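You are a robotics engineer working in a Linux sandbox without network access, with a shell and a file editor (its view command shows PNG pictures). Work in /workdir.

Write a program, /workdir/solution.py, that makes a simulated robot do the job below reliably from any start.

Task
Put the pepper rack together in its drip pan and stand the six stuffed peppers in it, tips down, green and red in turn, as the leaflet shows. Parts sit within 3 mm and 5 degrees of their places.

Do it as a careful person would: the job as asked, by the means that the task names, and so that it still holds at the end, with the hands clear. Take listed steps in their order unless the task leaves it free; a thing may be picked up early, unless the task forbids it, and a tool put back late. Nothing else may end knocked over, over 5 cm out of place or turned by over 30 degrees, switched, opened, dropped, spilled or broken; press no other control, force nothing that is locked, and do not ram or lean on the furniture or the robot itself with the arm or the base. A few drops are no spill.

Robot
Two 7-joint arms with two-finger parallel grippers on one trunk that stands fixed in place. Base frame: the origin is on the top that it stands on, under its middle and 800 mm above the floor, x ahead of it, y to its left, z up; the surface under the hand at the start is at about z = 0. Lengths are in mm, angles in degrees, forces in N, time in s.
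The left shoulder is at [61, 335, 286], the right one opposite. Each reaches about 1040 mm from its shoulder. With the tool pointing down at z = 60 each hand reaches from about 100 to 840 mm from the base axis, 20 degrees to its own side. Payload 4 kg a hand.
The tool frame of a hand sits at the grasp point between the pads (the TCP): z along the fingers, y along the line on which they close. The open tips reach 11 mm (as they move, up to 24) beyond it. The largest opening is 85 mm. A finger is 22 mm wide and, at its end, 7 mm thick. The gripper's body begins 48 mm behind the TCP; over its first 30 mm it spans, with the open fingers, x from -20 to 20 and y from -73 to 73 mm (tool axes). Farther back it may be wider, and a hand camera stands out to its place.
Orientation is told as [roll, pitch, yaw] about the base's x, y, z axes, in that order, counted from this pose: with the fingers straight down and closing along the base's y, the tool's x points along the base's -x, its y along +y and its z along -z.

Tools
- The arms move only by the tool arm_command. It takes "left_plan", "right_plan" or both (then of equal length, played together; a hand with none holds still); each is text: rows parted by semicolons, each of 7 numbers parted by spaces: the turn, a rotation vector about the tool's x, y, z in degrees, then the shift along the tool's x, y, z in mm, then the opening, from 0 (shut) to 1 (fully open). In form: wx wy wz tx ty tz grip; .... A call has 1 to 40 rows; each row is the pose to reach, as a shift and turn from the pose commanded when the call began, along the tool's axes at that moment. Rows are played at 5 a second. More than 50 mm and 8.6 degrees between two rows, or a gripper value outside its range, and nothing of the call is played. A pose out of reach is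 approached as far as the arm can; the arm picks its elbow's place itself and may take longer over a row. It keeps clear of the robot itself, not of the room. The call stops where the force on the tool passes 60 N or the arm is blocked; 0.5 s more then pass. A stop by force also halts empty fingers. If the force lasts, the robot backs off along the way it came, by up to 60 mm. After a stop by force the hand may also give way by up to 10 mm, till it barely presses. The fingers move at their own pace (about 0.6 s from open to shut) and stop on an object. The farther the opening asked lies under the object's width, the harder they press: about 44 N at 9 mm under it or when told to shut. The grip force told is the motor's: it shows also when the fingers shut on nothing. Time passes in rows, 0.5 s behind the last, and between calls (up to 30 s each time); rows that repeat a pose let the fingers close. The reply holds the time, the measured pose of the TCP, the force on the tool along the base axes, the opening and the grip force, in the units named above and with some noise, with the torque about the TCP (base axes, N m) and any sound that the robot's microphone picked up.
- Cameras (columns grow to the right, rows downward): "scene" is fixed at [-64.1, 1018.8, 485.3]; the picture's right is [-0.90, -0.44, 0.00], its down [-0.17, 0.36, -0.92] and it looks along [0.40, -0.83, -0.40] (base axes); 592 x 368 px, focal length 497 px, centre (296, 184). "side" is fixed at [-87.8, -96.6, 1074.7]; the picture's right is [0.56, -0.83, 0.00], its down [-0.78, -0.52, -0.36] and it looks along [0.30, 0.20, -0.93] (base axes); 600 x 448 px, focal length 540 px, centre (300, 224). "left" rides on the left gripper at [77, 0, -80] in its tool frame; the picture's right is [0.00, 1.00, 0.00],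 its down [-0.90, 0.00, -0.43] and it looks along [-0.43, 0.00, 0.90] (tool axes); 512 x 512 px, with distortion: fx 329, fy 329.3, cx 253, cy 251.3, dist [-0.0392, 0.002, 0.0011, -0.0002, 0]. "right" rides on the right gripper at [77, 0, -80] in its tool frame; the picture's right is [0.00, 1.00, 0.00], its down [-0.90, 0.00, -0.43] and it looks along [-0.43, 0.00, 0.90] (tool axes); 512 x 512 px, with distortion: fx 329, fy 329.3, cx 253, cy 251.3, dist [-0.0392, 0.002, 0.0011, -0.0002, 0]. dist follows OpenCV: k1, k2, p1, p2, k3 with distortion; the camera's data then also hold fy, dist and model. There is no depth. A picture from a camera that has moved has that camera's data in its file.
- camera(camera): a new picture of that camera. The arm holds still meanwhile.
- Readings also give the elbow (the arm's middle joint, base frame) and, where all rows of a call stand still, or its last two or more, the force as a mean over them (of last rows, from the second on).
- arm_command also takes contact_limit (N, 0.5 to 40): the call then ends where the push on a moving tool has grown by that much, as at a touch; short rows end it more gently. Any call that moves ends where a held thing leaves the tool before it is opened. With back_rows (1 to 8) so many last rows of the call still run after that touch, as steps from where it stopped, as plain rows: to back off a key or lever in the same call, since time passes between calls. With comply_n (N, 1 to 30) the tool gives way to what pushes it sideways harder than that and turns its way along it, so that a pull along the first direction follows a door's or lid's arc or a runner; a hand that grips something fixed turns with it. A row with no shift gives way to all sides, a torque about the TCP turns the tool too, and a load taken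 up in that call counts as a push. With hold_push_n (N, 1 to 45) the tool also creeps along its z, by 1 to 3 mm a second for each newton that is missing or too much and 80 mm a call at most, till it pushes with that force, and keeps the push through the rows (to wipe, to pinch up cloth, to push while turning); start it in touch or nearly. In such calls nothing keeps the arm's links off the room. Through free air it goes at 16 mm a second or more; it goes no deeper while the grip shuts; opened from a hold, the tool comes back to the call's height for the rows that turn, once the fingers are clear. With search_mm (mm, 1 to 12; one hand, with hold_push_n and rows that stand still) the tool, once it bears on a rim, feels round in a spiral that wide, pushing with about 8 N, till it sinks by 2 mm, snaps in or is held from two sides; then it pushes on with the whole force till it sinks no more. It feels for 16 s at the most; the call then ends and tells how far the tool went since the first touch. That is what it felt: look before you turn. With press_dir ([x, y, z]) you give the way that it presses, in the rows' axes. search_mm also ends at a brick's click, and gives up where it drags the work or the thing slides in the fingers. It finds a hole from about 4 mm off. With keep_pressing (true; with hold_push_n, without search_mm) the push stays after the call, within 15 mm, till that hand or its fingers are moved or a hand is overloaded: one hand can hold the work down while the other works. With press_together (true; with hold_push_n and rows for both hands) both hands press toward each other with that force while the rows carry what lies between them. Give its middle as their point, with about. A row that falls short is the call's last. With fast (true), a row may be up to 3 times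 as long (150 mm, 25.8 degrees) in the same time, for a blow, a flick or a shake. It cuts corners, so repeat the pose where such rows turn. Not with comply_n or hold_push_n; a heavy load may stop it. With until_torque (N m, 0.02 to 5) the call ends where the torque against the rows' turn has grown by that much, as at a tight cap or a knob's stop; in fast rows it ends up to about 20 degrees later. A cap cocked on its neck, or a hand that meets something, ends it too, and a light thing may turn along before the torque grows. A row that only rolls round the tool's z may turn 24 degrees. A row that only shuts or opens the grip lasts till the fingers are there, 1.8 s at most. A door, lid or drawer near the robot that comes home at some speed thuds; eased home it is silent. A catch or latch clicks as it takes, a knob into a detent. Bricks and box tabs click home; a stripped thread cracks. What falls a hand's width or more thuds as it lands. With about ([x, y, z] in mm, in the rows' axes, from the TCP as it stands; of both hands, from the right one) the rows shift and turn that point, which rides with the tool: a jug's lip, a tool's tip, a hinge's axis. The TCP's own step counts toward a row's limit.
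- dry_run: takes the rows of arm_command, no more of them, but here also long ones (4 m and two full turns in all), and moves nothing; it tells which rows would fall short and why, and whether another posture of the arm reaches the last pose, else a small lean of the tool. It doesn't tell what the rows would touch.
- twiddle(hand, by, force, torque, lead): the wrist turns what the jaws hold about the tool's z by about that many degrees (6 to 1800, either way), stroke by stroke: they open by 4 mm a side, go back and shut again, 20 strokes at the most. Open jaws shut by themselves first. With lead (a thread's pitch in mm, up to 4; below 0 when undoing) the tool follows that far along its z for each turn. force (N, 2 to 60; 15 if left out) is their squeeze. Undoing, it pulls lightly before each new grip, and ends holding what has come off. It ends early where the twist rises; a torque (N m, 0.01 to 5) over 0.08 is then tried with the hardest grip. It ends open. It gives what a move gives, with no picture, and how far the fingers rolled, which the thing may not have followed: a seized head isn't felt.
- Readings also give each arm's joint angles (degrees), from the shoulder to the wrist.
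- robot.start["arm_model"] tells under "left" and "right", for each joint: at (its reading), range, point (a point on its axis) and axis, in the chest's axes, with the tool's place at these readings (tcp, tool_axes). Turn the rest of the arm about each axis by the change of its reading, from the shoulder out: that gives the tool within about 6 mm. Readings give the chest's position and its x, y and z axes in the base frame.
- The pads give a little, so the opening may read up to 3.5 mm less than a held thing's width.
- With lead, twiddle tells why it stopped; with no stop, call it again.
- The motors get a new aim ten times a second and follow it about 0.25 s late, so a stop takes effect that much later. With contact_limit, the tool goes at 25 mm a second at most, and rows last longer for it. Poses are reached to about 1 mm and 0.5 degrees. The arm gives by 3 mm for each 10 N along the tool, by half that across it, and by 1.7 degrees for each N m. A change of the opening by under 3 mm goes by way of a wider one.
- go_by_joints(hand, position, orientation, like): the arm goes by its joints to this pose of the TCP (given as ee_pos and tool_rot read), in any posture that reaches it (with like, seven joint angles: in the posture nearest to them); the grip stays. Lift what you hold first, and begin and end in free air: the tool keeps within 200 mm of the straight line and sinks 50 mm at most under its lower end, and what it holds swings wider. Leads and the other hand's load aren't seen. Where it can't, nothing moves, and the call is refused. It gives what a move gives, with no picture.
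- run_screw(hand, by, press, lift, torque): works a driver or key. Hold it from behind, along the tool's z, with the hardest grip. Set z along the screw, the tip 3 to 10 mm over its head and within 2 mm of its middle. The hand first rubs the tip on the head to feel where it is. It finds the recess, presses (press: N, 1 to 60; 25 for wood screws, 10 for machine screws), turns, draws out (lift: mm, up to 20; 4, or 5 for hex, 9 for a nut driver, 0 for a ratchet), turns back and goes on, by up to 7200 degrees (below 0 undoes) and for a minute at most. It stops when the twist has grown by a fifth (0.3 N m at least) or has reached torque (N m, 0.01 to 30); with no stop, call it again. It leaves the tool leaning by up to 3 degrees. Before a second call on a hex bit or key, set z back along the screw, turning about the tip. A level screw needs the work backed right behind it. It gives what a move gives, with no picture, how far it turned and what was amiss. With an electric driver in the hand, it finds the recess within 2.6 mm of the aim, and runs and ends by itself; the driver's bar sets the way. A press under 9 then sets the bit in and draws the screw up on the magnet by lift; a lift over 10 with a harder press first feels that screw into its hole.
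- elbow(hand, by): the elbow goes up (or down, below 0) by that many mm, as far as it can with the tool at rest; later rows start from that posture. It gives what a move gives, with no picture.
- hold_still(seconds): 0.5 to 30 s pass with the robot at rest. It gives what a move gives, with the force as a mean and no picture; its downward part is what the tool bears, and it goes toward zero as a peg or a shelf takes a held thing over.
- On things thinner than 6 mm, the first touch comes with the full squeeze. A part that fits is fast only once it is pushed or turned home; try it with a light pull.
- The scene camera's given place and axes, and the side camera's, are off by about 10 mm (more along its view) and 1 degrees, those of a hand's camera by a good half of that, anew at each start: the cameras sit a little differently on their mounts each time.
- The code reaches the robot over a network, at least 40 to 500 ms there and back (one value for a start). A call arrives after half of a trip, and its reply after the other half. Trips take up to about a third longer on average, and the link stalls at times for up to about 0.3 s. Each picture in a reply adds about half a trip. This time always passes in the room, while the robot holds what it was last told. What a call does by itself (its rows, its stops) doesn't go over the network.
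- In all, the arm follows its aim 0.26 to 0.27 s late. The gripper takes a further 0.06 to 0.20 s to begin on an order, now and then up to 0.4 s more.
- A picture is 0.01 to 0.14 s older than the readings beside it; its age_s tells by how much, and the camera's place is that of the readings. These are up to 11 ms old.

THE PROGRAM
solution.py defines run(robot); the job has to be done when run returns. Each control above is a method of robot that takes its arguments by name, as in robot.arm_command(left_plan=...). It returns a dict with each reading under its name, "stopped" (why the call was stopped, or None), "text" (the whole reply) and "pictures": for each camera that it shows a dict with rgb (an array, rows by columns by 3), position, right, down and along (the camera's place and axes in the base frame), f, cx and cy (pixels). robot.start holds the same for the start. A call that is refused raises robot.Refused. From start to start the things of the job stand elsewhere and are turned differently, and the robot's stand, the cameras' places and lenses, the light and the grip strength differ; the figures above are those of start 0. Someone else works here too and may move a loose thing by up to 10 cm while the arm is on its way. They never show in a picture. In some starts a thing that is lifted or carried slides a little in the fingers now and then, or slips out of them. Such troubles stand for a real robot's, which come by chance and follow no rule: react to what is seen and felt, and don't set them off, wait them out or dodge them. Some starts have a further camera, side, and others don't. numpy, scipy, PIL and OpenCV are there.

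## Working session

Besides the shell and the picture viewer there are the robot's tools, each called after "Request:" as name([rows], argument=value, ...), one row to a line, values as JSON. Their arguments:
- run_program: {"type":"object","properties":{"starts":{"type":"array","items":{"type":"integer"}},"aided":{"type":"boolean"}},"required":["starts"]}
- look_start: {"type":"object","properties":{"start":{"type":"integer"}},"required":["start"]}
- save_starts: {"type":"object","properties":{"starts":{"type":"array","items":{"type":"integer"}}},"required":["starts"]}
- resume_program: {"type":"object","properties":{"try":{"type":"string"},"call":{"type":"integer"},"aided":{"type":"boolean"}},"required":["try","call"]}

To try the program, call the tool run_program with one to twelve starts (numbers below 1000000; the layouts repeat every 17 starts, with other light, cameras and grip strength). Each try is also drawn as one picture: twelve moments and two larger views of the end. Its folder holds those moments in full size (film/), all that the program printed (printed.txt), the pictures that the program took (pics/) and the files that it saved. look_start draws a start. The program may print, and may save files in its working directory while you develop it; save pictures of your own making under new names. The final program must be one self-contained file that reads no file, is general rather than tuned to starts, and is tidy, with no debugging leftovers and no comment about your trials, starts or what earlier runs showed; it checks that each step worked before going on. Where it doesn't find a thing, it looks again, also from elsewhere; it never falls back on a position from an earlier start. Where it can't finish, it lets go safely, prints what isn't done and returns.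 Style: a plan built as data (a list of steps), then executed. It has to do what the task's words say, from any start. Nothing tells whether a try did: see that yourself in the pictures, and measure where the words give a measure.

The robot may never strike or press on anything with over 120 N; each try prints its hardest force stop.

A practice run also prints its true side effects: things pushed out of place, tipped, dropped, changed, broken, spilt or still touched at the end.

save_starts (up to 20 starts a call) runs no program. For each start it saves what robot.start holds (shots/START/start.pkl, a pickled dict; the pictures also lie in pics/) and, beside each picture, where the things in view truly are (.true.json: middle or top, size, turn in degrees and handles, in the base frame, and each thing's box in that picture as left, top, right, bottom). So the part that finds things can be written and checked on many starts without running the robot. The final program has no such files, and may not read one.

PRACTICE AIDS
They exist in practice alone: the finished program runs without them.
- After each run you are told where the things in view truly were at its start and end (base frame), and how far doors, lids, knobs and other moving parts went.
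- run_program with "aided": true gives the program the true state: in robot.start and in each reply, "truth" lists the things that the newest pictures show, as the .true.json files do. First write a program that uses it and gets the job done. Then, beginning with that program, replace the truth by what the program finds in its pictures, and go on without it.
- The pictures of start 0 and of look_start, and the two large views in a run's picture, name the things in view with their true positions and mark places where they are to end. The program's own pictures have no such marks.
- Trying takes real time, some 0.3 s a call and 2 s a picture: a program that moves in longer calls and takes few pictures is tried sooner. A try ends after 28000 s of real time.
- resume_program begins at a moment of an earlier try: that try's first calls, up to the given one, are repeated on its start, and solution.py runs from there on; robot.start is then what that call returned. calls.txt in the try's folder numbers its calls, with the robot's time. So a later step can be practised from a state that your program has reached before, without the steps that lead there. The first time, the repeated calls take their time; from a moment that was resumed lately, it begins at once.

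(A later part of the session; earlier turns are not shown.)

```bash
cd /workdir; cat src/60_search.py src/70_table.py
```

```text
# ---------------------------------------------------------------------------------------------
# Searching the table
# ---------------------------------------------------------------------------------------------

CELL = 2.5
MAP_X, MAP_Y = np.arange(40, 840, CELL), np.arange(-700, 760, CELL)
EDGE_BINS = 8


def colour_classes(rgb):
    red, green, blue = np.moveaxis(rgb, -1, 0)
    total = np.maximum(red + green + blue, 1)
    warmth, share = (red - blue) / total, (green - blue) / np.maximum(red - blue, 1)
    grey = (np.abs(warmth) < 0.11) & (green < 1.15 * red)
    return {"wood": (warmth > 0.14) & (share > 0.25) & (share < 0.6) & (red < 1.9 * green),
            "grey": grey, "dark": grey & (total < 270), "pale": grey & (total > 330),
            "green": (green > 1.1 * red) & (green > 1.2 * blue),
            "red": (red > 1.65 * green) & (share < 0.13) & (red > 50),
            "bacon": (warmth > 0.08) & (red > 140) & (share > 0.11) & (share < 0.31)}


def edge_classes(rgb):
    """For each of some directions: how clearly an edge faces that way."""
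    smooth = cv2.GaussianBlur(rgb, (0, 0), 0.6)
    along_x, along_y = (cv2.Sobel(smooth, cv2.CV_32F, *order) / 8 for order in ((0, 1), (1, 0)))
    doubled = ((along_x + 1j * along_y) ** 2).mean(axis=2)
    strength = np.clip(np.abs(doubled) ** 0.5 / 5 - 0.4, 0, 1)
    return {index: strength * np.cos(np.angle(doubled) - 2 * np.pi * index / EDGE_BINS) for index in range(EDGE_BINS)}


def edge_bin(angles):
    return np.round(np.asarray(angles) / 180 * EDGE_BINS).astype(int) % EDGE_BINS


class TopView:
    """Pictures laid onto a level plane, as maps of colour classes and of edge directions."""

    def __init__(self, pictures, height, hidden_by=()):
        self.height = height
        points = np.dstack(np.meshgrid(MAP_X, MAP_Y, [height], indexing="ij"))
        sums, weights = {}, 1e-9
        for picture in pictures:
            pixels = np.clip(picture.project(points), -9, 999)
            seen = picture.sample(picture.free_view(hidden_by), pixels)
            weight = seen * (300 / np.linalg.norm(points - picture.camera[:3, 3], axis=2)).astype(np.float32) ** 6
            rgb = picture.sample(picture.rgb, pixels)
            for name, layer in {**colour_classes(rgb), **edge_classes(rgb)}.items():
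                sums[name] = sums.get(name, 0) + weight * layer
            weights = weights + weight
        self.layers = {name: (layer / weights).astype(np.float32) for name, layer in sums.items()}

    def search(self, pattern, yaws, least, count=1):
        """The poses where a pattern scores best, and no less than some least score.

        A pattern lists (layer, weight, points). Points on the layer "edge" carry the angle of their normal.
        """
        border = int(max(np.linalg.norm(points[:, :2], axis=1).max() for _, _, points in pattern) / CELL) + 2
        padded = {name: np.pad(cv2.GaussianBlur(layer, (0, 0), 0.7), border) for name, layer in self.layers.items()}
        best, best_yaw = np.zeros((2, len(MAP_X), len(MAP_Y)), np.float32)
        for yaw in yaws:
            score = np.zeros_like(best)
            for layer, weight, points in pattern:
                cells = np.round(carry(turn(yaw * Z), points)[:, :2] / CELL).astype(int) + border
                names = edge_bin(points[:, 2] + yaw) if layer == "edge" else [layer] * len(points)
                total = np.zeros_like(best)
                for name, (row, column) in zip(names, cells):
                    total += padded[name][row:row + len(MAP_X), column:column + len(MAP_Y)]
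                score += total * (weight / len(points))
            best_yaw[score > best] = yaw
            best = np.maximum(best, score)
        poses = []
        while len(poses) < count and best.max() >= least:
            row, column = np.unravel_index(best.argmax(), best.shape)
            poses.append(place(MAP_X[row], MAP_Y[column], self.height, best_yaw[row, column]))
            cv2.circle(best, (int(column), int(row)), int(27 / CELL), 0, -1)
        return poses

    def far_edge(self):
        """How far ahead the table top reaches, at the least, where its end is in sight."""
        wood = cv2.blur(self.layers["wood"], (41, 3)) > 0.6
        ends = MAP_X[::-1][wood[::-1].argmax(axis=0)]
        return float(np.percentile(ends[wood.any(axis=0) & (np.abs(MAP_Y + 150) < 250)], 60))


def frame_points(length, width, spacing=14.0):
    """Points round a rectangle, each with the angle of its normal."""
    xs, ys = (np.linspace(-side / 2, side / 2, int(side / spacing) + 2)[1:-1] for side in (length, width))
    return np.r_[grid(xs, (-width / 2, width / 2), [90]), grid((-length / 2, length / 2), ys, [0])]


def slab_pattern(layer, length, width):
    return [(layer, 0.5, frame_points(length - 14, width - 14)), ("wood", 0.5, frame_points(length + 16, width + 16))]


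def pepper_pattern(colour):
    """A pepper lying with the middle of its bacon band at the origin and its stem end towards -y."""
    return [(colour, 0.45, np.r_[grid((-5, 0, 5), (17, 23, 29), [0]), grid([0], [35], [0])]),
            (colour, 0.3, grid((-8, 0, 8), (-17, -22), [0])),
            ("bacon", 0.25, grid((-10, 0, 10), (-5, 0, 5), [0])),
            (colour, -0.4, np.r_[grid((-9, 0, 9), (-4, 4, -35), [0]), grid((-17, 17), (23, 35), [0])])]


PLATE_PATTERN = [("edge", 0.5, np.c_[np.concatenate([ring(13.5, 0, 8) + x * X for x in HOLES])[:, :2], np.arange(48) * 45]),
                 ("edge", 0.25, frame_points(276, 56)),
                 ("grey", 0.25, grid(np.linspace(-130, 130, 11), (-21, 21), [0]))]
FLAT_LEG_PATTERN = [("edge", 0.75, np.r_[frame_points(46, 56, 6) - 28 * Y, grid((-11, 11), (-60, -65), [0]),
                                        grid((-4, 4), [-72], [90])]),
                    ("grey", 0.25, grid((-17, 0, 17), (-6, -28, -50), [0]))]
LEAFLET_PATTERN = [("pale", 0.4, grid((8, 16), np.linspace(-200, 200, 21), [0])),
                   ("wood", 0.4, grid([-7], np.linspace(-200, 200, 21), [0])),
                   ("wood", 0.2, grid((0, 8), (-224, 224), [0]))]


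@dataclass
class Clue:
    """How to find a kind of thing: by a pattern at some height, on which the thing has a certain pose."""
    kind: Kind
    pattern: list
    height: float
    yaws: range
    least: float
    pose: np.ndarray
    play: tuple
    colour: str = ""
    count: int = 1

    def guesses(self, pictures, hidden_by=()):
        view = TopView(pictures, self.height, hidden_by)
        return [Thing(self.kind, spot @ self.pose, self.colour)
                for spot in view.search(self.pattern, self.yaws, self.least, self.count)]

    def refit(self, thing, pictures, hidden_by=(), reaches=(8, 5, 3, 2)):
        return fit_shape(self.kind.shape, thing.pose, pictures, self.play, reaches, hidden_by, inverse(self.pose))


ON_THE_TABLE = (0, 0, 3, 6, 6, 0)
PAN_CLUE = Clue(PAN, slab_pattern("dark", 296, 116), 12, range(0, 180, 3), 0.7, shift(-12 * Z), ON_THE_TABLE)
RACK_BOARD_CLUE = Clue(RACK_BOARD, slab_pattern("pale", 290, 220), 8, range(0, 180, 3), 0.6, shift(-8 * Z), ON_THE_TABLE)
PEPPER_BOARD_CLUE = Clue(PEPPER_BOARD, slab_pattern("pale", 250, 250), 8, range(0, 90, 3), 0.6, shift(-8 * Z), ON_THE_TABLE)
LEAFLET_CLUE = Clue(LEAFLET, LEAFLET_PATTERN, 0, range(-44, 45, 2), 0.4, np.eye(4), ON_THE_TABLE)
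PLATE_CLUE = Clue(PLATE, PLATE_PATTERN, 22, range(0, 180, 2), 0.3, np.eye(4), (5, 3, 2, 5, 5, 10))
PEPPER_CLUES = [Clue(PEPPER, pepper_pattern(colour), 22, range(0, 360, 10), 0.5, LYING @ shift(-11 * Z),
                     (2, 0, 8, 4, 4, 0.7), colour, 3)
                for colour in ("green", "red")]


def nearest_turn(pose, like):
    """Of a pose and its half turn about z, the one that is turned more like another."""
    return pose if pose[:3, 0] @ like[:3, 0] >= 0 else pose @ HALF_TURN


# ---------------------------------------------------------------------------------------------
# Setting the cameras true
# ---------------------------------------------------------------------------------------------

def adjust_mounts(landmarks, sightings, reach):
    """Move the cameras on their mounts, and the landmarks on the table, till the sighted edges agree.

    A sighting is a landmark and its match in a picture.
    """
    arms = list(dict.fromkeys(match.picture.arm for _, match in sightings))
    play = np.r_[np.tile([1, 1, 1, 6, 6, 10], len(arms)), np.tile([0, 0, 3, 10, 10, 0], len(landmarks))]

    def posed(values):
        changes = [twist(six) for six in (values * play).reshape(-1, 6)]
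        return ({arm: CAMERA_MOUNT @ change for arm, change in zip(arms, changes)},
                {thing: thing.pose @ change for thing, change in zip(landmarks, changes[len(arms):])})

    def residuals(values):
        mounts, poses = posed(values)
        return np.concatenate([match.gaps(poses[thing], match.picture.tool @ mounts[match.picture.arm]) * match.weights
                               for thing, match in sightings])

    start = np.concatenate([untwist(inverse(CAMERA_MOUNT) @ arm.mount) for arm in arms])
    values = np.r_[start / play[:len(start)], np.zeros(6 * len(landmarks))]
    mounts, poses = posed(narrow_down(residuals, values, reach))
    for arm, mount in mounts.items():
        arm.mount = mount
    for thing, pose in poses.items():
        thing.pose = pose


def calibrate_cameras(pan, boards, pictures):
    """Find how the hand cameras truly sit, from pictures of the pan and the boards."""
    sightings = []
    for picture in pictures:
        fit = fit_shape(PAN.shape, pan.pose, [picture], (2, 2, 4, 10, 10, 20), (30, 20, 12, 6, 3, 2))
        if fit.good(0.55, 120):
            sightings.append((pan, Match(picture, PAN.shape, fit.pose, 2, picture.free_view())))
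    if any(sum(match.picture.arm is picture.arm for _, match in sightings) < 2 for picture in pictures):
        raise Trouble("the pan was not seen well enough to set the cameras true")
    adjust_mounts([pan], sightings, 30)
    for reach in (10, 5, 3, 2):
        sightings = [(thing, Match(picture, thing.kind.shape, thing.pose, reach, picture.free_view()))
                     for thing in (pan, *boards) for picture in pictures]
        sightings = [(thing, match) for thing, match in sightings if len(match.points) > 25]
        adjust_mounts([pan, *boards], sightings, reach)
    shares = [match.agreeing(pan.pose) / match.count for thing, match in sightings if thing is pan and match.count > 120]
    if min(shares) < 0.4:
        raise Trouble("the pictures of the pan do not agree")


# ---------------------------------------------------------------------------------------------
# What is known about the table
# ---------------------------------------------------------------------------------------------

NEAREST_WALL = 610.0
LEAFLET_ZONE = block((470, 900), (80, 900), (0, 275))
WORK_ZONE = block((100, 900), (-600, 700), (0, 80))
SEAT_TOLERANCE = 3.0
SEAT_TILT = 5.0


def solids_of(things):
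    return [solid for thing in things for solid in thing.solids()]


def colour_share(picture, points, colour):
    """How much of a picture has a colour where some points lie."""
    return colour_classes(picture.sample(picture.rgb, picture.project(points)[None]))[colour].mean()


class Table:
    """The things as last seen. The parts in the rack are kept by their seats, posed in the pan's frame."""

    def __init__(self):
        self.pan = self.rack_board = self.pepper_board = self.leaflet = None
        self.wall = NEAREST_WALL
        self.loose, self.placed = [], {}
        self.stocked_holders = list(HOLDERS)

    def boards(self):
        return [board for board in (self.rack_board, self.pepper_board) if board]

    def rack(self, but=None):
        return [Thing(seat.kind, self.pan.pose @ pose, seat.colour) for seat, pose in self.placed.items() if seat is not but]

    def furniture(self):
        wall = block((self.wall, 1500), (-1500, 1500), (0, 900))
        return [wall, *(self.leaflet.boxes() if self.leaflet else [LEAFLET_ZONE])]

    def obstacles(self, but=None):
        if self.pan is None:
            return [WORK_ZONE]
        things = [self.pan, *self.boards(), *self.rack(), *self.loose]
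        return [box for thing in things if thing is not but for box in thing.boxes()]

    def ground(self, point):
        """The height of what a thing would lie on at some point."""
        spot = np.r_[point[:2], 1, 0][None]
        return max([0.0] + [2 * base.kind.boxes[0].half[2] for base in (self.pan, *self.boards())
                            if base.boxes()[0].gap(spot) < 0])

    def target(self, seat):
        """Where a part has to go: peppers go by the plate as it sits."""
        in_pan = seat.pose
        if seat.kind is PEPPER:
            in_pan = self.placed[PLATE_SEAT] @ inverse(PLATE_SEAT.pose) @ seat.pose
        return self.pan.pose @ in_pan

    def remove(self, part):
        self.loose.remove(part)
        if part.kind is LEG and self.rack_board:
            self.stocked_holders = [holder for holder in self.stocked_holders
                                    if distance(self.rack_board.pose @ holder, part.pose) > 10]

    def find_fixtures(self, pictures):
        """Find the pan, the boards, the leaflet and the wall."""
        def found(clue, known):
            for thing in clue.guesses(pictures, hidden_by):
                thing.pose = clue.refit(thing, pictures, hidden_by, (12, 8, 5, 3)).pose
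                return replace(thing, pose=nearest_turn(thing.pose, known.pose)) if known else thing
            return None

        hidden_by = solids_of(picture.arm.other.carried() for picture in pictures[:1] if picture.arm.other.load)
        pan = found(PAN_CLUE, self.pan)
        if pan is None:
            raise Trouble("the pan is not in sight")
        self.pan = pan
        self.rack_board = found(RACK_BOARD_CLUE, self.rack_board) or self.rack_board
        self.pepper_board = found(PEPPER_BOARD_CLUE, self.pepper_board) or self.pepper_board
        if self.leaflet is None:
            self.leaflet = next(iter(LEAFLET_CLUE.guesses(pictures)), None)
            self.wall = max(NEAREST_WALL, TopView(pictures, 0).far_edge() - 10)

    def find_parts(self, pictures):
        """Find the parts that are not in the rack."""
        rack = solids_of(self.rack())
        self.loose = []
        for clue in [PLATE_CLUE] * (PLATE_SEAT not in self.placed) + PEPPER_CLUES:
            for part in clue.guesses(pictures, rack):
                if part.kind is PEPPER:
                    part.pose[2, 3] = self.ground(part.pose[:3, 3]) + PEPPER_RADIUS
                fit = clue.refit(part, pictures, rack + solids_of(self.loose))
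                if fit.good(0.45, 15):
                    self.loose.append(replace(part, pose=fit.pose))
        if self.rack_board and self.stocked_holders:
            self.rack_board.pose = self._with_holders_under_legs(self.rack_board.pose, pictures)
            self.loose += [Thing(LEG, self.rack_board.pose @ holder) for holder in self.stocked_holders]

    def _with_holders_under_legs(self, board, pictures):
        def agreement(pose):
            fits = [fit_shape(LEG.shape, pose @ holder, pictures, (0.5, 0, 0.5, 0.5, 0.5, 0), (3, 2), solids_of(self.loose))
                    for holder in HOLDERS]
            note("holders", [(round(fit.agreement, 2), fit.count) for fit in fits], heading(pose))
            return sum((fit.agreement - 0.5) * fit.count for fit in fits) + 8 * pose[0, 1]

        return max(board, board @ HALF_TURN, key=agreement) if len(self.stocked_holders) == 2 else board

    def confirm(self, part, picture):
        """Measure a loose part anew from close by."""
        if part.kind is LEG and slope(part.pose) < 45:
            fit = fit_shape(LEG.shape, part.pose, [picture], (2, 0, 1, 0.5, 1.5, 0), (5, 3, 2))
        else:
            clue = next(clue for clue in (PLATE_CLUE, *PEPPER_CLUES) if clue.kind is part.kind)
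            fit = clue.refit(part, [picture], solids_of(other for other in self.loose if other is not part), (12, 8, 5, 3, 2))
        note("confirm", part.kind.name, fmt(part.pose), "->", fmt(fit.pose), fit)
        if part.colour and colour_share(picture, carry(fit.pose, grid((-4, 0, 4), [0], (-8, -14, -20))), part.colour) < 0.5:
            raise Trouble(f"the {part.colour} pepper is no longer where it was")
        if not fit.good(0.45) or distance(fit.pose, part.pose) > 10:
            raise Trouble(f"the {part.kind.name} is no longer where it was")
        part.pose = fit.pose

    def sight_pan(self, pictures, hidden_by=(), tolerance=6.0):
        fit = PAN_CLUE.refit(self.pan, pictures, solids_of([*self.rack(), *self.loose]) + list(hidden_by))
        note("confirm pan", fmt(self.pan.pose), "->", fmt(fit.pose), fit)
        if not fit.good(0.55, 40) or distance(fit.pose, self.pan.pose) > tolerance:
            raise Trouble("the pan is no longer where it was")
        return fit.pose

    def measure(self, seat, pictures, hidden_by=()):
        """The pose, in the pan's frame, of the part that sits in a seat; None if there is none."""
        play = {LEG: (2, 0.3, 0.3, 0.7, 0.5, 1), PLATE: (1, 2, 0.7, 3, 1.5, 6), PEPPER: (4, 4, 0, 1, 1, 3)}[seat.kind]
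        covers = [thing for thing in self.rack(seat) if thing.kind is not LEG and (thing.kind, seat.kind) != (PLATE, PEPPER)]
        shape = {LEG: LEG_TOP, PLATE: PLATE.shape, PEPPER: SEATED_PEPPER}[seat.kind]
        guess = self.pan.pose @ self.placed[seat] if seat in self.placed else self.target(seat)
        fit = fit_shape(shape, guess, pictures, play, (6, 4, 3, 2), solids_of(covers) + list(hidden_by))
        note("measure", seat.kind.name, fmt(inverse(self.target(seat)) @ fit.pose), fit)
        if seat.colour:
            towards = unit((pictures[0].camera[:3, 3] - fit.pose[:3, 3]) * [1, 1, 0])
            skin = carry(fit.pose, np.outer((27, 29, 31, 33, 35), Z)) + 14 * towards
            if colour_share(pictures[0], skin, seat.colour) < 0.5:
                return None
        return inverse(self.pan.pose) @ fit.pose if fit.good(0.5, 15) else None

    def inspect(self, picture):
        """Find out which seats hold their parts as they should."""
        self.pan.pose = self.sight_pan([picture])
        for seat in [PLATE_SEAT, *LEG_SEATS, *PEPPER_SEATS]:
            has_plate = PLATE_SEAT in self.placed
            if seat.kind is LEG and has_plate:
                continue
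            pose = self.measure(seat, [picture]) if seat.kind is not PEPPER or has_plate else None
            error = None if pose is None else inverse(self.target(seat)) @ self.pan.pose @ pose
            if error is not None and np.abs(error[:3, 3]).max() <= SEAT_TOLERANCE + 1 and slope(error) <= SEAT_TILT:
                self.placed[seat] = pose
            else:
                self.placed.pop(seat, None)
```

```bash
cd /workdir; cat src/80_job.py src/90_plan.py
```

```text
# ---------------------------------------------------------------------------------------------
# The job
# ---------------------------------------------------------------------------------------------

SURVEY_SPOTS = [(370, -290), (400, 30), (370, 370)]
SURVEY_SHIFTS = [(0, 0), (-60, 50), (60, -60), (-70, -90), (50, 80)]
ALL_ROUND = range(0, 360, 30)
NOTHING = np.array([[0.0, 0.0, -5000.0, 0.0]])
HOVER = 60.0
MEETING_HEIGHT = 110.0
IN_HAND_PLAY = (1, 8, 1, 5, 0.5, 5)
SLIDES = [np.array([0, swing, 0, across, 0, out]) for swing, across, out in product((-10, 0, 10), (-5, 0, 5), (0, 6))]


def holds_upright(arm):
    return slope(arm.load.pose) > 135


class Job:
    def __init__(self, robot):
        self.left, self.right = self.arms = Arm(robot, "left"), Arm(robot, "right")
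        self.left.other, self.right.other = self.right, self.left
        self.table = Table()
        self.surveys, self.overview = 0, []

    # Getting about

    def planner(self, arm, but=None, **options):
        return Planner(arm, self.table.furniture(), self.table.obstacles(but), **options)

    def reach(self, arm, courses, extra_costs=0.0, **options):
        """Take an arm to the start of the best course, the other arm making way if it is free to and hinders."""
        if arm.other.load is None or arm.load is not None:
            shared, alone = ((self.planner(arm, others=others, **options).rate(courses)[0] + extra_costs).min()
                             for others in (None, NOTHING))
            if shared < alone + 1.5:
                try:
                    return self.planner(arm, **options).travel(courses, extra_costs)
                except NoWay:
                    pass
            self.park(arm.other)
        return self.planner(arm, **options).travel(courses, extra_costs)

    def park(self, arm):
        side = 1 if arm is self.left else -1
        height = 190 if arm.load else 300
        self.planner(arm).travel([[place(x, side * y, height, yaw) @ TOOL_DOWN]
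                                  for x, y, yaw in product((290, 360), (400, 460), ALL_ROUND)])

    def view(self, arm, target, reaches, yaws, slants):
        """A picture of a point, from the handiest viewpoint that the other arm does not block."""
        arm.set_fingers(FULL_OPENING)
        choices = list(product(reaches, yaws, slants))
        tools = np.array([viewpoint(target, *choice) for choice in choices])
        costs = np.array([(reach - reaches[0]) / 30 + abs(slant - slants[0]) / 10 for reach, _, slant in choices])
        if arm.other.load:
            eyes = (tools @ arm.mount)[:, None, :3, 3]
            sight = np.pad(eyes + np.linspace(0, 0.85, 12)[:, None] * (target - eyes), [(0, 0), (0, 0), (0, 1)])
            costs = costs + np.maximum(25 - gap_between(sight, arm.other.balls()), 0) / 3
        self.reach(arm, tools[:, None], costs)
        return arm.look()

    def free_arm(self, point):
        nearer = self.left if point[1] > -150 else self.right
        return nearer.other if nearer.load else nearer

    # Looking

    def survey(self):
        """Look the whole table over from high up, each time from other places."""
        offset = SURVEY_SHIFTS[self.surveys % len(SURVEY_SHIFTS)]
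        self.surveys += 1
        self.overview = []
        for spot in np.add(SURVEY_SPOTS, offset):
            self.overview.append(self.view(self.free_arm(spot), np.r_[spot, 0], (480, 440), ALL_ROUND, (5, 15)))
        self.table.find_fixtures(self.overview)
        self.table.find_parts(self.overview)

    def calibrate(self):
        """Look at the pan with each hand from several sides, and set both cameras true by it."""
        pan, pictures = self.table.pan.pose, list(self.overview)
        for arm in (self.right, self.left):
            yaws = heading(pan) + np.array([90, 270, 70, 110, 250, 290])
            for _ in range(2):
                pictures.append(self.view(arm, pan[:3, 3], (260, 300), yaws, (8, 15, 25)))
                yaws = heading(arm.pose @ TOOL_DOWN) + 180 + np.array([0, -20, 20, -40, 40])
        calibrate_cameras(self.table.pan, self.table.boards(), pictures)
        self.table.find_parts(self.overview)
        note("mounts", [untwist(inverse(CAMERA_MOUNT) @ arm.mount) for arm in self.arms], fmt(self.table.pan.pose))

    def inspect(self):
        pan = self.table.pan.pose
        yaws = heading(pan) + np.array([90, 270, 75, 105, 255, 285])
        self.table.inspect(self.view(self.free_arm(pan[:3, 3]), carry(pan, 50 * Z), (270, 310), yaws, (25, 18)))

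    def measure_load(self, arm, pictures):
        """Find how the part truly sits in the hand."""
        part = arm.carried()
        pads = inverse(arm.load.pose) @ shift(12 * Z)
        fit = fit_shape(part.kind.shape, part.pose, pictures, IN_HAND_PLAY, (5, 3, 2), axes=pads)
        if not fit.good(0.8):
            guesses = [part.pose @ pads @ twist(slide) @ inverse(pads) for slide in SLIDES]
            others = [fit_shape(part.kind.shape, guess, pictures, IN_HAND_PLAY, (10, 6, 3, 2), axes=pads) for guess in guesses]
            best = max(others, key=lambda other: other.agreement)
            note("slides", fit, best)
            fit = best if best.agreement > fit.agreement + 0.06 else fit
        note("load", part.kind.name, untwist(inverse(pads) @ inverse(part.pose) @ fit.pose @ pads), fit)
        if not fit.good(0.45):
            raise Trouble(f"the {part.kind.name} cannot be made out in the {arm.name} hand")
        arm.load.pose = inverse(arm.pose) @ fit.pose

    # Taking hold

    def close_on(self, arm, part, grip, tool):
        """Bring open fingers from a hover round a part, and shut them on it."""
        arm.set_fingers(grip.opening)
        arm.way_out = arm.aim
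        grasp = part.pose @ tool
        if arm.feel(grasp, force=7) and distance(arm.pose, grasp) > 3:
            raise Trouble(f"the fingers met something on their way to the {part.kind.name}")
        arm.set_fingers(grip.squeeze)
        if abs(arm.width - grip.width) > 2.5:
            raise Trouble(f"the fingers did not get hold of the {part.kind.name}")
        arm.load = replace(part, pose=inverse(tool))

    def seating_courses(self, seat, load):
        """The ways to lower a part, held in a certain way, into its seat."""
        tools = [self.table.target(seat) @ turn(spin * Z) @ inverse(load.pose) for spin in seat.kind.seat_turns]
        return [[raised(tool, seat.kind.clearance), tool] for tool in tools]

    def pick(self, seat):
        """Take up the handiest part for a seat."""
        offers = []
        for arm, part in product(self.arms, self.table.loose):
            if (part.kind, part.colour) != (seat.kind, seat.colour):
                continue
            grip = part.kind.top_grip if slope(part.pose) < 45 else part.kind.side_grip
            tools, costs = map(np.array, zip(*grip.choices()))
            if grip is part.kind.top_grip:
                loads = [replace(part, pose=inverse(tool)) for tool in tools]
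                costs += [self.planner(arm, opening=grip.opening, load=load, others=NOTHING)
                          .rate(self.seating_courses(seat, load))[0].min() for load in loads]
            courses = [[raised(part.pose @ tool, HOVER), part.pose @ tool] for tool in tools]
            rating = self.planner(arm, part, opening=grip.opening, others=NOTHING).rate(courses)[0] + costs
            handedness = 4 * ((arm is self.left) != (grip is part.kind.top_grip))
            offers.append((rating.min() + handedness, arm, part, grip, tools, courses, costs))
        if not offers:
            raise Trouble(f"no {seat.colour} {seat.kind.name} is in sight")
        _, arm, part, grip, tools, courses, costs = min(offers, key=lambda offer: offer[0])
        arm.set_fingers(FULL_OPENING)
        tool = tools[self.reach(arm, courses, costs, but=part, opening=grip.opening)]
        self.table.confirm(part, arm.look())
        arm.move(raised(part.pose @ tool, HOVER - 15))
        self.close_on(arm, part, grip, tool)
        self.table.remove(part)
        arm.way_out = raised(arm.aim, HOVER)
        arm.back_out()
        return arm

    def meetings(self, giver):
        """Poses in which a part may be passed over, clear of the things, its top leaning towards the taker."""
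        spots = grid(range(240, 521, 70), range(-320, 241, 70), [0])
        things = [self.table.pan, *self.table.loose]
        room = np.min([box.gap(np.pad(spots, [(0, 0), (0, 1)])[:, None]) for thing in things for box in thing.boxes()], axis=0)
        costs = np.maximum(90 - room, 0) / 15 + np.linalg.norm(spots[:, :2] - giver.pose[:2, 3], axis=1) / 150
        towards = 180 if giver is self.right else 0
        return zip(*[(place(*spots[index, :2], MEETING_HEIGHT, towards + swing) @ turn(tilt * X), costs[index])
                     for index, swing, tilt in product(np.argsort(costs)[:10], (-50, -25, 0, 25, 50), (42, 52))])

    def hand_over(self, giver):
        """Pass a part that was picked up lying to the other hand, which takes it by its top."""
        taker, grip = giver.other, giver.load.kind.top_grip
        tools = [grip.tool(0, spin) for spin in (0, 180)]

        def takings(pose, backs):
            return [[pose @ raised(tool, back) for back in backs] for tool in tools]

        meetings, costs = self.meetings(giver)
        offers = [[meeting @ inverse(giver.load.pose)] for meeting in meetings]
        planner = self.planner(taker, opening=grip.opening, others=NOTHING)
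        takes = planner.rate([course for meeting in meetings for course in takings(meeting, (HOVER, 0))])[0]
        self.reach(giver, offers, costs + takes.reshape(-1, len(tools)).min(axis=1))
        taker.set_fingers(FULL_OPENING)
        tool = tools[self.reach(taker, takings(giver.carried().pose, (HOVER, 40)), opening=grip.opening)]
        self.measure_load(giver, [giver.look(), taker.look()])
        part = giver.carried()
        taker.move(part.pose @ raised(tool, 35))
        self.close_on(taker, part, grip, tool)
        taker.way_out, giver.way_out = None, giver.aim @ shift(-HOVER * Z)
        giver.let_go(part.kind.side_grip.opening)
        giver.back_out()
        return taker

    # Seating

    def watch(self, arm, point, yaws):
        """Pictures of a hand's work: its own, and one from the side by the other hand."""
        side_view = self.view(arm.other, point, (290, 340, 400), yaws, (55, 45, 65, 35))
        return [arm.look(), side_view]

    def seat_leg(self, arm, seat):
        yaws = heading(self.table.pan.pose) + np.add.outer((0, 180), (-45, -25, 0, 25, 45)).ravel()
        pictures = self.watch(arm, carry(arm.carried().pose, 20 * Z), yaws)
        self.measure_load(arm, pictures)
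        self.table.pan.pose = self.table.sight_pan(pictures, arm.carried().solids())
        tool = nearest_turn(self.table.target(seat), arm.carried().pose) @ inverse(arm.load.pose)
        arm.move(raised(tool, SOCKET_TOP - PAN_FLOOR + 6))
        arm.feel(raised(tool, -4), force=5, step=2.5)
        note("leg ends", fmt(inverse(self.table.target(seat)) @ arm.carried().pose))
        if arm.pose[2, 3] > tool[2, 3] + 6:
            raise Trouble("the leg did not go home in its socket")

    def seat_plate(self, arm, seat):
        pan = self.table.pan.pose
        pictures = self.watch(arm, carry(pan, 60 * Z), heading(pan) + np.add.outer((90, 270), (-25, -12, 0, 12, 25)).ravel())
        self.measure_load(arm, pictures)
        self.table.sight_pan(pictures[1:], arm.carried().solids(), 2.0)
        tips = [carry(self.table.placed[leg_seat], LEG_HEIGHT * Z) for leg_seat in LEG_SEATS]
        first, second = tips[0][0] + SLOT, tips[1][0] - SLOT
        sideways = place(0, (tips[0][1] + tips[1][1]) / 2, 0, np.degrees((tips[1][1] - tips[0][1]) / (2 * SLOT)))
        above, caught = PAN_FLOOR + LEG_HEIGHT + 7, PAN_FLOOR + LEG_HEIGHT - 5
        held = inverse(arm.load.pose)
        flip = np.eye(4) if arm.carried().pose[:3, 0] @ pan[:3, 0] > 0 else HALF_TURN

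        def tool(along, first_end, second_end):
            tilt = turn(np.degrees((first_end - second_end) / (2 * SLOT)) * Y)
            return self.table.pan.pose @ sideways @ shift(along, 0, (first_end + second_end) / 2) @ tilt @ flip @ held

        note("tips", tips)
        arm.move(tool(first, above, 2 * above - caught))
        arm.feel(tool(first, caught, above), tool(second, caught, above), tool(second, caught, caught),
                 tool(0, caught, caught), tool(0, PLATE_TOP - 1, PLATE_TOP - 1), force=4, step=2.0)
        self.measure_load(arm, [arm.look(), arm.other.look()])
        note("plate ends", fmt(inverse(self.table.target(seat)) @ arm.carried().pose))
        if carry(arm.carried().pose, np.outer((-SLOT, SLOT), X))[:, 2].max() > PLATE_TOP + 6:
            raise Trouble("the plate did not go down over both tabs")

    def seat_pepper(self, arm, seat):
        pictures = [arm.look()]
        self.measure_load(arm, pictures)
        plate = self.table.measure(PLATE_SEAT, pictures, arm.carried().solids())
        if plate is None or distance(plate, self.table.placed[PLATE_SEAT]) > 6:
            raise Trouble("the rack is no longer where it was")
        self.table.placed[PLATE_SEAT] = plate
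        hole = self.table.target(seat)
        tool = hole @ turn(heading(inverse(hole) @ arm.carried().pose) * Z) @ inverse(arm.load.pose)
        arm.move(raised(tool, -PEPPER_TIP + 5))
        arm.feel(raised(tool, 0.5), force=3, step=3.0)
        note("pepper ends", fmt(inverse(hole) @ arm.carried().pose))
        if arm.pose[2, 3] > tool[2, 3] + 10:
            raise Trouble("the pepper did not go into its hole")

    def fill(self, seat):
        """Fetch a part, set it in its seat, and see that it sits there."""
        arm = next((arm for arm in self.arms if arm.load), None) or self.pick(seat)
        if not holds_upright(arm):
            arm = self.hand_over(arm)
        self.reach(arm, self.seating_courses(seat, arm.load))
        arm.way_out = arm.aim
        {LEG: self.seat_leg, PLATE: self.seat_plate, PEPPER: self.seat_pepper}[seat.kind](arm, seat)
        self.table.placed[seat] = inverse(self.table.pan.pose) @ self.table.target(seat)
        arm.way_out = raised(arm.aim, HOVER)
        arm.let_go(seat.kind.top_grip.opening)
        arm.back_out()
        self.inspect()
        if seat not in self.table.placed:
            raise Trouble(f"the {seat.kind.name} does not sit as it should")

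    # Getting out of trouble

    def recover(self):
        """Back both hands out of their work, and look at everything afresh."""
        for arm in sorted(self.arms, key=lambda arm: arm.load is not None):
            if arm.load is None and arm.way_out is not None:
                arm.set_fingers(min(max(arm.opening, arm.width + 20), FULL_OPENING))
            arm.back_out()
        self.survey()
        self.inspect()

    def withdraw(self):
        for arm in self.arms:
            self.park(arm)


# ---------------------------------------------------------------------------------------------
# The plan
# ---------------------------------------------------------------------------------------------

ATTEMPTS = 2


@dataclass(eq=False)
class Step:
    name: str
    action: object
    seat: Seat = None


PLAN = [Step("find the pan and the parts", Job.survey),
        Step("set the cameras true", Job.calibrate),
        *[Step(f"stand leg {number} in its socket", Job.fill, seat) for number, seat in enumerate(LEG_SEATS, 1)],
        Step("lay the plate over the tabs", Job.fill, PLATE_SEAT),
        *[Step(f"stand a {colour} pepper in hole {number}", Job.fill, seat) for colour in ("green", "red")
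          for number, seat in enumerate(PEPPER_SEATS, 1) if seat.colour == colour],
        Step("take the hands clear", Job.withdraw)]


def run(robot):
    job = Job(robot)
    finished, failures, upset = set(), dict.fromkeys(PLAN, 0), False

    def open_steps():
        return [step for step in PLAN if (step.seat not in job.table.placed if step.seat else step not in finished)]

    while open_steps() and max(failures.values()) < ATTEMPTS:
        step = open_steps()[0]
        try:
            if upset:
                job.recover()
            else:
                note("==", step.name)
                step.action(job, *([step.seat] if step.seat else []))
                finished.add(step)
            upset = False
        except Trouble as trouble:
            print(f"{step.name}: {trouble}")
            note("!!", trouble)
            failures[step] += 1
            upset = True
    for step in open_steps():
        print(f"not done: {step.name}")
```

```bash
cd /workdir; for f in build.py dev.py rec.py load.py fits.py held.py tr.sh t.py; do echo "--- $f"; cat tools/$f; done; ls runs; ls runs/011_start3 | head -30
```

```text
--- build.py
"""build.py [dev tail files...]: concatenate src into solution.py, with an optional dev tail."""
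import sys,glob
s=''.join(open(f).read() for f in sorted(glob.glob('/workdir/src/*.py')))
for f in sys.argv[1:]: s+='\n\n'+open(f).read()
open('/workdir/solution.py','w').write(s)
compile(s,'solution.py','exec'); print(len(s.splitlines()),'lines')
--- dev.py
def fmt(T): return '(%.1f,%.1f,%.1f|%.1f s%.1f)'%(*T[:3,3],heading(T),slope(T))
FITS = []
_fit_shape, _look = fit_shape, Arm.look
def _dev_look(self):
    p = _look(self); p.call = len(self.robot.log); return p
Arm.look = _dev_look
def fit_shape(shape, guess, pictures, play, reaches=(8, 5, 3, 2), hidden_by=(), axes=np.eye(4)):
    f = _fit_shape(shape, guess, pictures, play, reaches, hidden_by, axes)
    name = next((k for k, v in globals().items() if v is shape or getattr(v, 'shape', None) is shape), '?')
    FITS.append(dict(shape=name, guess=guess, calls=[p.call for p in pictures], mounts=[p.arm.mount for p in pictures], play=play, reaches=reaches, hidden_by=list(hidden_by), axes=axes, pose=f.pose, agreement=f.agreement, count=f.count))
    f.index = len(FITS) - 1
    return f
_note = note
def note(*a): _note(*[round(x, 2) if isinstance(x, float) else '%.2f/%d #%d' % (x.agreement, x.count, x.index) if isinstance(x, Fit) else x for x in a])
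_run = recorded(run)
def run(robot):
    _run(robot); pickle.dump(FITS, open('fits.pkl', 'wb'))
STATES = []
_travel = Planner.travel
def _dev_travel(self, courses, extra_costs=0.0):
    try: return _travel(self, courses, extra_costs)
    except NoWay:
        note('noway', self.arm.name, len(STATES), 'finite', int(np.isfinite(self.rate(courses)[0] + extra_costs).sum()), 'of', len(courses))
        STATES.append(dict(name=self.arm.name, call=len(self.arm.robot.log), courses=np.array(courses), extra=extra_costs, hand=self.hand, load=self.load, others=self.others,
                           furniture=[(b.pose, b.half) for b in self.furniture], things=[(b.pose, b.half) for b in self.things]))
        pickle.dump(STATES, open('noway.pkl', 'wb')); raise
Planner.travel = _dev_travel
--- rec.py
# ---- dev: record calls
import pickle, time, traceback, zlib
np.set_printoptions(precision=1, suppress=True, linewidth=200)
TRACE = []
def note(*a): TRACE.append(' '.join(str(x) for x in a))
class Rec:
    def __init__(s, robot):
        s.r = robot; s.start = robot.start; s.Refused = robot.Refused; s.log = []; s.t = 0
    def __getattr__(s, n):
        f = getattr(s.r, n)
        def g(**k):
            try: r = f(**k)
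            except s.Refused as e:
                s.log.append((n, k, str(e))); note('   [%d] REFUSED' % len(s.log), n, e); raise
            s.log.append((n, k, r)); s.t = r.get('time_s', s.t)
            h = k.get('hand') or k.get('camera') or ('left' if 'left_plan' in k else 'right')
            if n == 'camera': note('   [%d] pic %s' % (len(s.log), h))
            elif n != 'hold_still':
                extra = [(a, b) for a, b in r.items() if not a.startswith(('left_', 'right_', 'chest', 'left joints allow', 'right joints allow')) and a not in ('text', 'pictures', 'stopped', 'time_s', 'truth')]
                note('   [%d] t%.0f %s %s%s' % (len(s.log), s.t, h, 'JOINTS' if n == 'go_by_joints' else 'rows%d' % (k[h + '_plan'].count(';') + 1), ' feel' if 'contact_limit' in k else ''),
                      r[h + '_ee_pos'], r[h + '_tool_rot'], 'w', r[h + '_width'], r[h + '_finger_force'], 'F', r[h + '_ft_force'], (r['stopped'] or '')[:110], extra or '')
            return r
        return g
    def save(s):
        pickle.dump((s.start, s.log), open('log.pkl', 'wb')); open('trace.txt', 'w').write('\n'.join(TRACE) + '\n')
def recorded(fn):
    def run(robot):
        rec = Rec(robot)
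        try: fn(rec)
        except Exception: print(traceback.format_exc())
        rec.save()
    return run
--- load.py
import glob,pickle,time,json,sys
for f in sorted(glob.glob('/workdir/src/[1-9]*.py')): exec(compile(open(f).read(),f,'exec'))
from PIL import Image
np.set_printoptions(precision=2,suppress=True,linewidth=200)
class Stub:
    def __init__(s,start): s.start=start
def load(d):
    """returns arms, pictures (with .call index), truth"""
    st,log=pickle.load(open(f'/workdir/runs/{d}/log.pkl','rb'))
    rb=Stub(st); L,R=Arm(rb,'left'),Arm(rb,'right'); L.other,R.other=R,L; A={'left':L,'right':R}; P=[]; T={}
    for i,(n,k,r) in enumerate(log):
        if isinstance(r,str): continue
        for t in r.get('truth',[]): T[(t['name'],tuple(t['centre']))]=t
        if n=='camera':
            p=Picture(r['pictures'][k['camera']],A[k['camera']]); p.call=i+1; P.append(p)
        else: L._read(r); R._read(r)
    return A,P,list(T.values())
def draw(p,things,scale=2):
    im=cv2.resize(np.clip(p.rgb,0,255).astype(np.uint8),None,fx=scale,fy=scale,interpolation=cv2.INTER_CUBIC)
    for shape,pose in things:
        cam=inverse(pose)@p.camera; pts,_=shape.outline(p,cam)
        for u,v in (p.project(pts,cam)+.5)*scale-.5:
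            if 0<=u<im.shape[1]-1 and 0<=v<im.shape[0]-1: im[int(round(v)),int(round(u))]=(0,255,255)
    return im
def sheet(ims,cols,out='/workdir/view/a.png'):
    H=max(i.shape[0] for i in ims); W=max(i.shape[1] for i in ims); M=np.zeros((H*((len(ims)+cols-1)//cols),W*cols,3),np.uint8)
    for k,i in enumerate(ims): M[k//cols*H:k//cols*H+i.shape[0],k%cols*W:k%cols*W+i.shape[1]]=i
    Image.fromarray(M).save(out)
def fmt(T): return '(%.1f,%.1f,%.1f|%.1f s%.1f)'%(*T[:3,3],heading(T),slope(T))
def note(*a): print(*a)
class Run:
    def __init__(s,d):
        s.A,P,s.T=load(d); s.P={p.call:p for p in P}; s.F=pickle.load(open(f'/workdir/runs/{d}/fits.pkl','rb'))
    def args(s,i):
        f=s.F[i]; sh=globals()[f['shape']]; sh=getattr(sh,'shape',sh); pics=[s.P[c] for c in f['calls']]
        for p,m in zip(pics,f['mounts']): p.arm.mount=m
        return dict(shape=sh,guess=f['guess'],pictures=pics,play=f['play'],reaches=f['reaches'],hidden_by=f['hidden_by'],axes=f['axes'])
    def refit(s,i,**k): return fit_shape(**{**s.args(i),**k})
    def crops(s,i,pose=None,size=380,full=False,**k):
        a={**s.args(i),**k}; pose=s.F[i]['pose'] if pose is None else pose; out=[]
        for p in a['pictures']:
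            m=Match(p,a['shape'],pose,2,p.free_view(a['hidden_by'])); cam=inverse(pose)@p.camera
            px=p.project(a['shape'].outline(p,cam)[0],cam); good=p.project(carry(pose,m.points))[abs(m.gaps(pose))<1]
            q=np.clip(px,0,511); c=(q.min(0)+q.max(0))/2; h=max(np.ptp(q,axis=0).max()/2+18,40)
            if full: c,h=np.array([255.5,255.5]),256
            k_=size/(2*h); M=np.array([[k_,0,size/2-k_*c[0]],[0,k_,size/2-k_*c[1]]])
            im=cv2.warpAffine(np.clip(p.rgb,0,255).astype(np.uint8),M,(size,size),flags=cv2.INTER_CUBIC)
            mask=p.free_view(a['hidden_by']); vis=mask[q[:,1].astype(int),q[:,0].astype(int)]>0
            for pts,col in((px[~vis],(90,90,255)),(px[vis],(255,0,255)),(good,(0,255,0))):
                for u,v in pts@M[:,:2].T+M[:,2]: cv2.circle(im,(int(round(u)),int(round(v))),1,col,-1)
            cv2.putText(im,'#%d c%d %s'%(i,p.call,p.arm.name[0]),(4,14),0,.5,(255,255,0)); out.append(im)
        return out
def arms_at(d,call):
    st,log=pickle.load(open(f'/workdir/runs/{d}/log.pkl','rb')); rb=Stub(st); L,R=Arm(rb,'left'),Arm(rb,'right'); L.other,R.other=R,L
    for n,k,r in log[:call]:
        if n!='camera' and not isinstance(r,str): L._read(r); R._read(r)
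    L.aim,R.aim=L.pose,R.pose
    return {'left':L,'right':R}
def explain(pl,courses,extra=0,top=2):
    costs,post=pl.rate(courses); costs=costs+extra; print('finite',np.isfinite(costs).sum(),'of',len(costs),'start',pl.arm.joints,'gaps',np.ravel(pl.gaps(pl.arm.joints[None],True)))
    for i in np.argsort(costs)[:top]:
        print(' goal',post[i],'%.1f'%costs[i],fmt(courses[i][0]))
        for route in pl._routes(post[i]):
            path=np.concatenate([route[:1],*[np.linspace(a,b,int(abs(b-a).max()/3)+2)[1:] for a,b in zip(route,route[1:])]])
            w,c=pl.gaps(path,True); print('   ',len(route),pl._clear(path),'wide %.0f@%d close %.0f@%d of %d play %.0f'%(w.min(),w.argmin(),c.min(),c.argmin(),len(w),pl.chain.play(path).min()))
def noway(d,k):
    s=pickle.load(open(f'/workdir/runs/{d}/noway.pkl','rb'))[k]; pl=Planner(arms_at(d,s['call'])[s['name']],[],[])
    pl.hand,pl.load,pl.others=s['hand'],s['load'],s['others']; pl.furniture=[Box(*b) for b in s['furniture']]; pl.things=[Box(*b) for b in s['things']]
    return pl,s['courses'],s['extra']
--- fits.py
"""fits.py RUN [full] i j k ...: overlays of recorded fits"""
exec(open('/workdir/tools/load.py').read())
r=Run(sys.argv[1]); full='full' in sys.argv
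ims=[im for i in sys.argv[2:] if i!='full' for im in r.crops(int(i),full=full,size=500 if full else 380)]
sheet(ims,min(len(ims),3 if full else 4))
--- held.py
"""held.py RUN name: true centre of the named thing nearest to a hand, in the tool frame, at each picture"""
exec(open('/workdir/tools/load.py').read())
st,log=pickle.load(open(f'/workdir/runs/{sys.argv[1]}/log.pkl','rb')); rb=Stub(st); L,R=Arm(rb,'left'),Arm(rb,'right')
for i,(n,k,r) in enumerate(log):
    if isinstance(r,str): continue
    if n!='camera': L._read(r); R._read(r); continue
    for t in r.get('truth',[]):
        for a in (L,R):
            if sys.argv[2] in t['name'] and np.linalg.norm(a.pose[:3,3]-t['centre'])<70 and a.width<60: print(i+1,a.name,t['name'],t['centre'],t['yaw'],t['tilt'],t['foot_top_z'],'tcp',a.pose[:3,3],'in tool',carry(inverse(a.pose),t['centre']))
--- tr.sh
#!/bin/bash
# tr.sh RUN [from] [to]: notes only; with a range of calls: everything in it
if [ -z "$2" ]; then grep -v '^   \[' /workdir/runs/$1/trace.txt | cut -c1-170
else awk -v a=$2 -v b=$3 '/^   \[/{n=substr($1,2)+0} n>=a&&n<=b' /workdir/runs/$1/trace.txt | cut -c1-190 | sed 's/, /,/g'; fi
--- t.py
exec(open('tools/load.py').read())
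r=Run('011_start3'); r0=Run('011_start0')
for rr,I in ((r0,(46,47,67)),(r,(46,47,48,67))):
  for i in I:
    if rr.F[i]['shape']!='PLATE': continue
    f=rr.refit(i,reaches=(12,8,5,3,2)); print(i,rr.F[i]['calls'],fmt(rr.F[i]['guess']),fmt(f.pose),untwist(inverse(rr.F[i]['guess'])@f.pose),'%.2f/%d'%(f.agreement,f.count))
def crop(p,pt,h,k):
    u,v=p.project(np.array(pt,float)).astype(int); return cv2.resize(np.clip(p.rgb[max(v-h,0):v+h,max(u-h,0):u+h],0,255).astype(np.uint8),None,fx=k,fy=k,interpolation=cv2.INTER_CUBIC)
f=r0.refit(67,reaches=(12,8,5,3,2)); pan=place(294,104.5,0,22.55); print(untwist(inverse(pan)@f.pose), carry(inverse(pan)@f.pose,[(-126,0,-2),(126,0,-2)]))
ims=r0.crops(67,pose=f.pose,full=True,size=480)
sheet(ims+[crop(r0.P[70],(410,152,76),30,8),crop(r0.P[70],(178,56,66),30,8),crop(r0.P[69],(410,152,76),30,8)],3)
002_start0
004_start0
005_start0
006_start0
007_start0
007_start4
008_start24
008_start25
008_start27
008_start29
008_start30
008_start31
009_start0
010_start0
010_start3
011_start0
011_start3
calls.txt
film
film.png
fits.pkl
log.pkl
pics
printed.txt
solution.py
trace.txt
```

View /workdir/start0/pics/000_side.png

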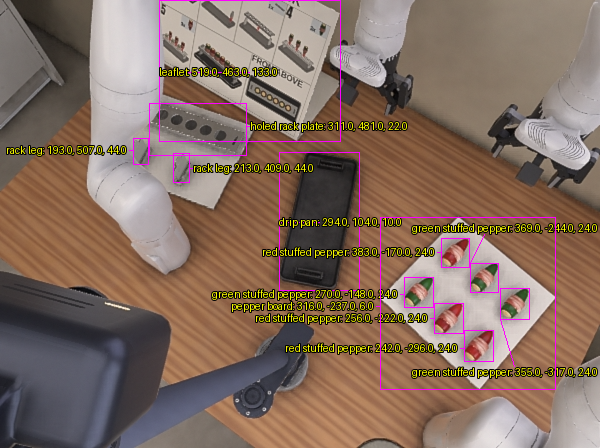

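```bash
cd /workdir; tools/tr.sh 011_start3 | tail -50
```

```text
measure leg (-0.3,-0.0,0.3|-0.0 s0.3) 0.9 29 #45
== lay the plate over the tabs
confirm plate (350.8,357.6,28.3|96.2 s0.2) -> (350.5,359.5,25.2|96.2 s2.6) 0.62 315 #46
slides 0.32 0.7
load plate [-0.1  1.6 -0.3 -1.2 -0.  -2.1] 0.7 503 #65
confirm pan (289.2,66.4,0.0|170.2 s0.0) -> (288.6,66.4,0.0|170.3 s0.0) 1.0 105 #66
tips [array([-125.9,   -0.4,   76.6]), array([126.3,  -0.4,  76.3])]
slides 0.72 0.72
load plate [ 0.8  0.  -0.2  0.1  0.  -0. ] 0.72 522 #85
plate ends (0.8,-0.2,0.6|-0.0 s1.0)
confirm pan (289.2,66.4,0.0|170.2 s0.0) -> (289.1,66.4,0.0|170.2 s0.0) 1.0 106 #86
measure plate (-0.5,-0.3,0.3|-0.4 s1.2) 0.96 338 #87
measure pepper (-1.4,-1.0,4.0|-0.1 s10.6) 0.33 45 #88
measure pepper (-1.5,-1.4,3.5|0.1 s11.1) 0.28 39 #89
measure pepper (0.2,-1.9,3.6|0.0 s12.4) 0.24 34 #90
measure pepper (1.5,-1.1,3.0|0.1 s11.5) 0.3 37 #91
measure pepper (1.6,-0.7,3.6|0.5 s12.5) 0.29 38 #92
measure pepper (1.0,-0.6,3.8|0.0 s4.7) 0.27 45 #93
== stand a green pepper in hole 1
confirm pepper (359.7,-288.1,24.0|-102.6 s89.6) -> (358.7,-287.9,23.1|-102.6 s89.8) 0.8 91 #94
slides 0.72 0.75
load pepper [ 0.  -0.8 -0.3 -0.9  0.2 -0.8] 0.72 86 #113
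load pepper [-0.4  1.8  0.  -2.7  0.1  2.6] 0.8 55 #114
measure plate (-0.2,-0.6,0.3|-0.3 s1.4) 0.98 129 #115
pepper ends (-0.7,0.5,1.1|-20.2 s0.2)
confirm pan (289.1,66.4,0.0|170.2 s0.0) -> (288.8,66.4,0.0|170.2 s0.0) 1.0 96 #116
measure plate (-0.5,-0.3,0.2|-0.4 s1.4) 0.98 310 #117
measure pepper (-1.1,-1.3,1.7|-0.3 s9.6) 0.45 44 #118
measure pepper (-0.7,-1.8,3.8|0.1 s9.6) 0.33 40 #119
measure pepper (1.0,-1.8,3.3|-0.0 s10.9) 0.25 36 #120
measure pepper (1.8,-0.9,2.9|-0.0 s9.6) 0.26 39 #121
measure pepper (1.5,-0.8,3.7|0.6 s12.0) 0.26 38 #122
measure pepper (1.2,-0.1,3.5|0.0 s2.9) 0.36 44 #123
!! the pepper does not sit as it should
confirm pan (289.9,66.3,0.0|170.3 s0.0) -> (289.1,66.4,0.0|170.3 s0.0) 0.93 105 #132
measure plate (-0.4,-0.4,-0.2|-0.4 s1.4) 0.94 337 #133
measure pepper (-1.5,-0.4,-0.1|-0.2 s6.8) 0.62 45 #134
measure pepper (-1.0,-1.7,4.0|-0.0 s11.9) 0.34 38 #135
measure pepper (2.3,-1.0,2.0|-0.2 s9.6) 0.24 38 #136
measure pepper (1.9,-0.9,2.7|0.1 s11.0) 0.35 37 #137
measure pepper (1.5,-0.7,3.8|0.4 s10.0) 0.25 40 #138
measure pepper (0.5,-0.5,3.5|-0.0 s2.4) 0.3 46 #139
== stand a green pepper in hole 1
confirm pepper (343.3,-361.4,24.4|-102.0 s89.9) -> (342.4,-361.0,23.5|-102.7 s90.3) 0.75 89 #140
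slides 0.68 0.77
load pepper [-0.2  0.3 -0.7  1.   0.2 -1. ] 0.77 83 #159
load pepper [ 0.4  1.   0.  -1.6 -0.4  1.9] 0.84 56 #160
measure plate (-0.0,-0.2,1.9|-0.6 s1.1) 0.87 126 #161
pepper ends (-7.5,-3.6,65.6|20.2 s1.1)
!! the pepper did not go into its hole
```

```bash
cd /workdir; python3 tools/fits.py 011_start3 113 114 118 134 159 160
```

```text
(no output)
```

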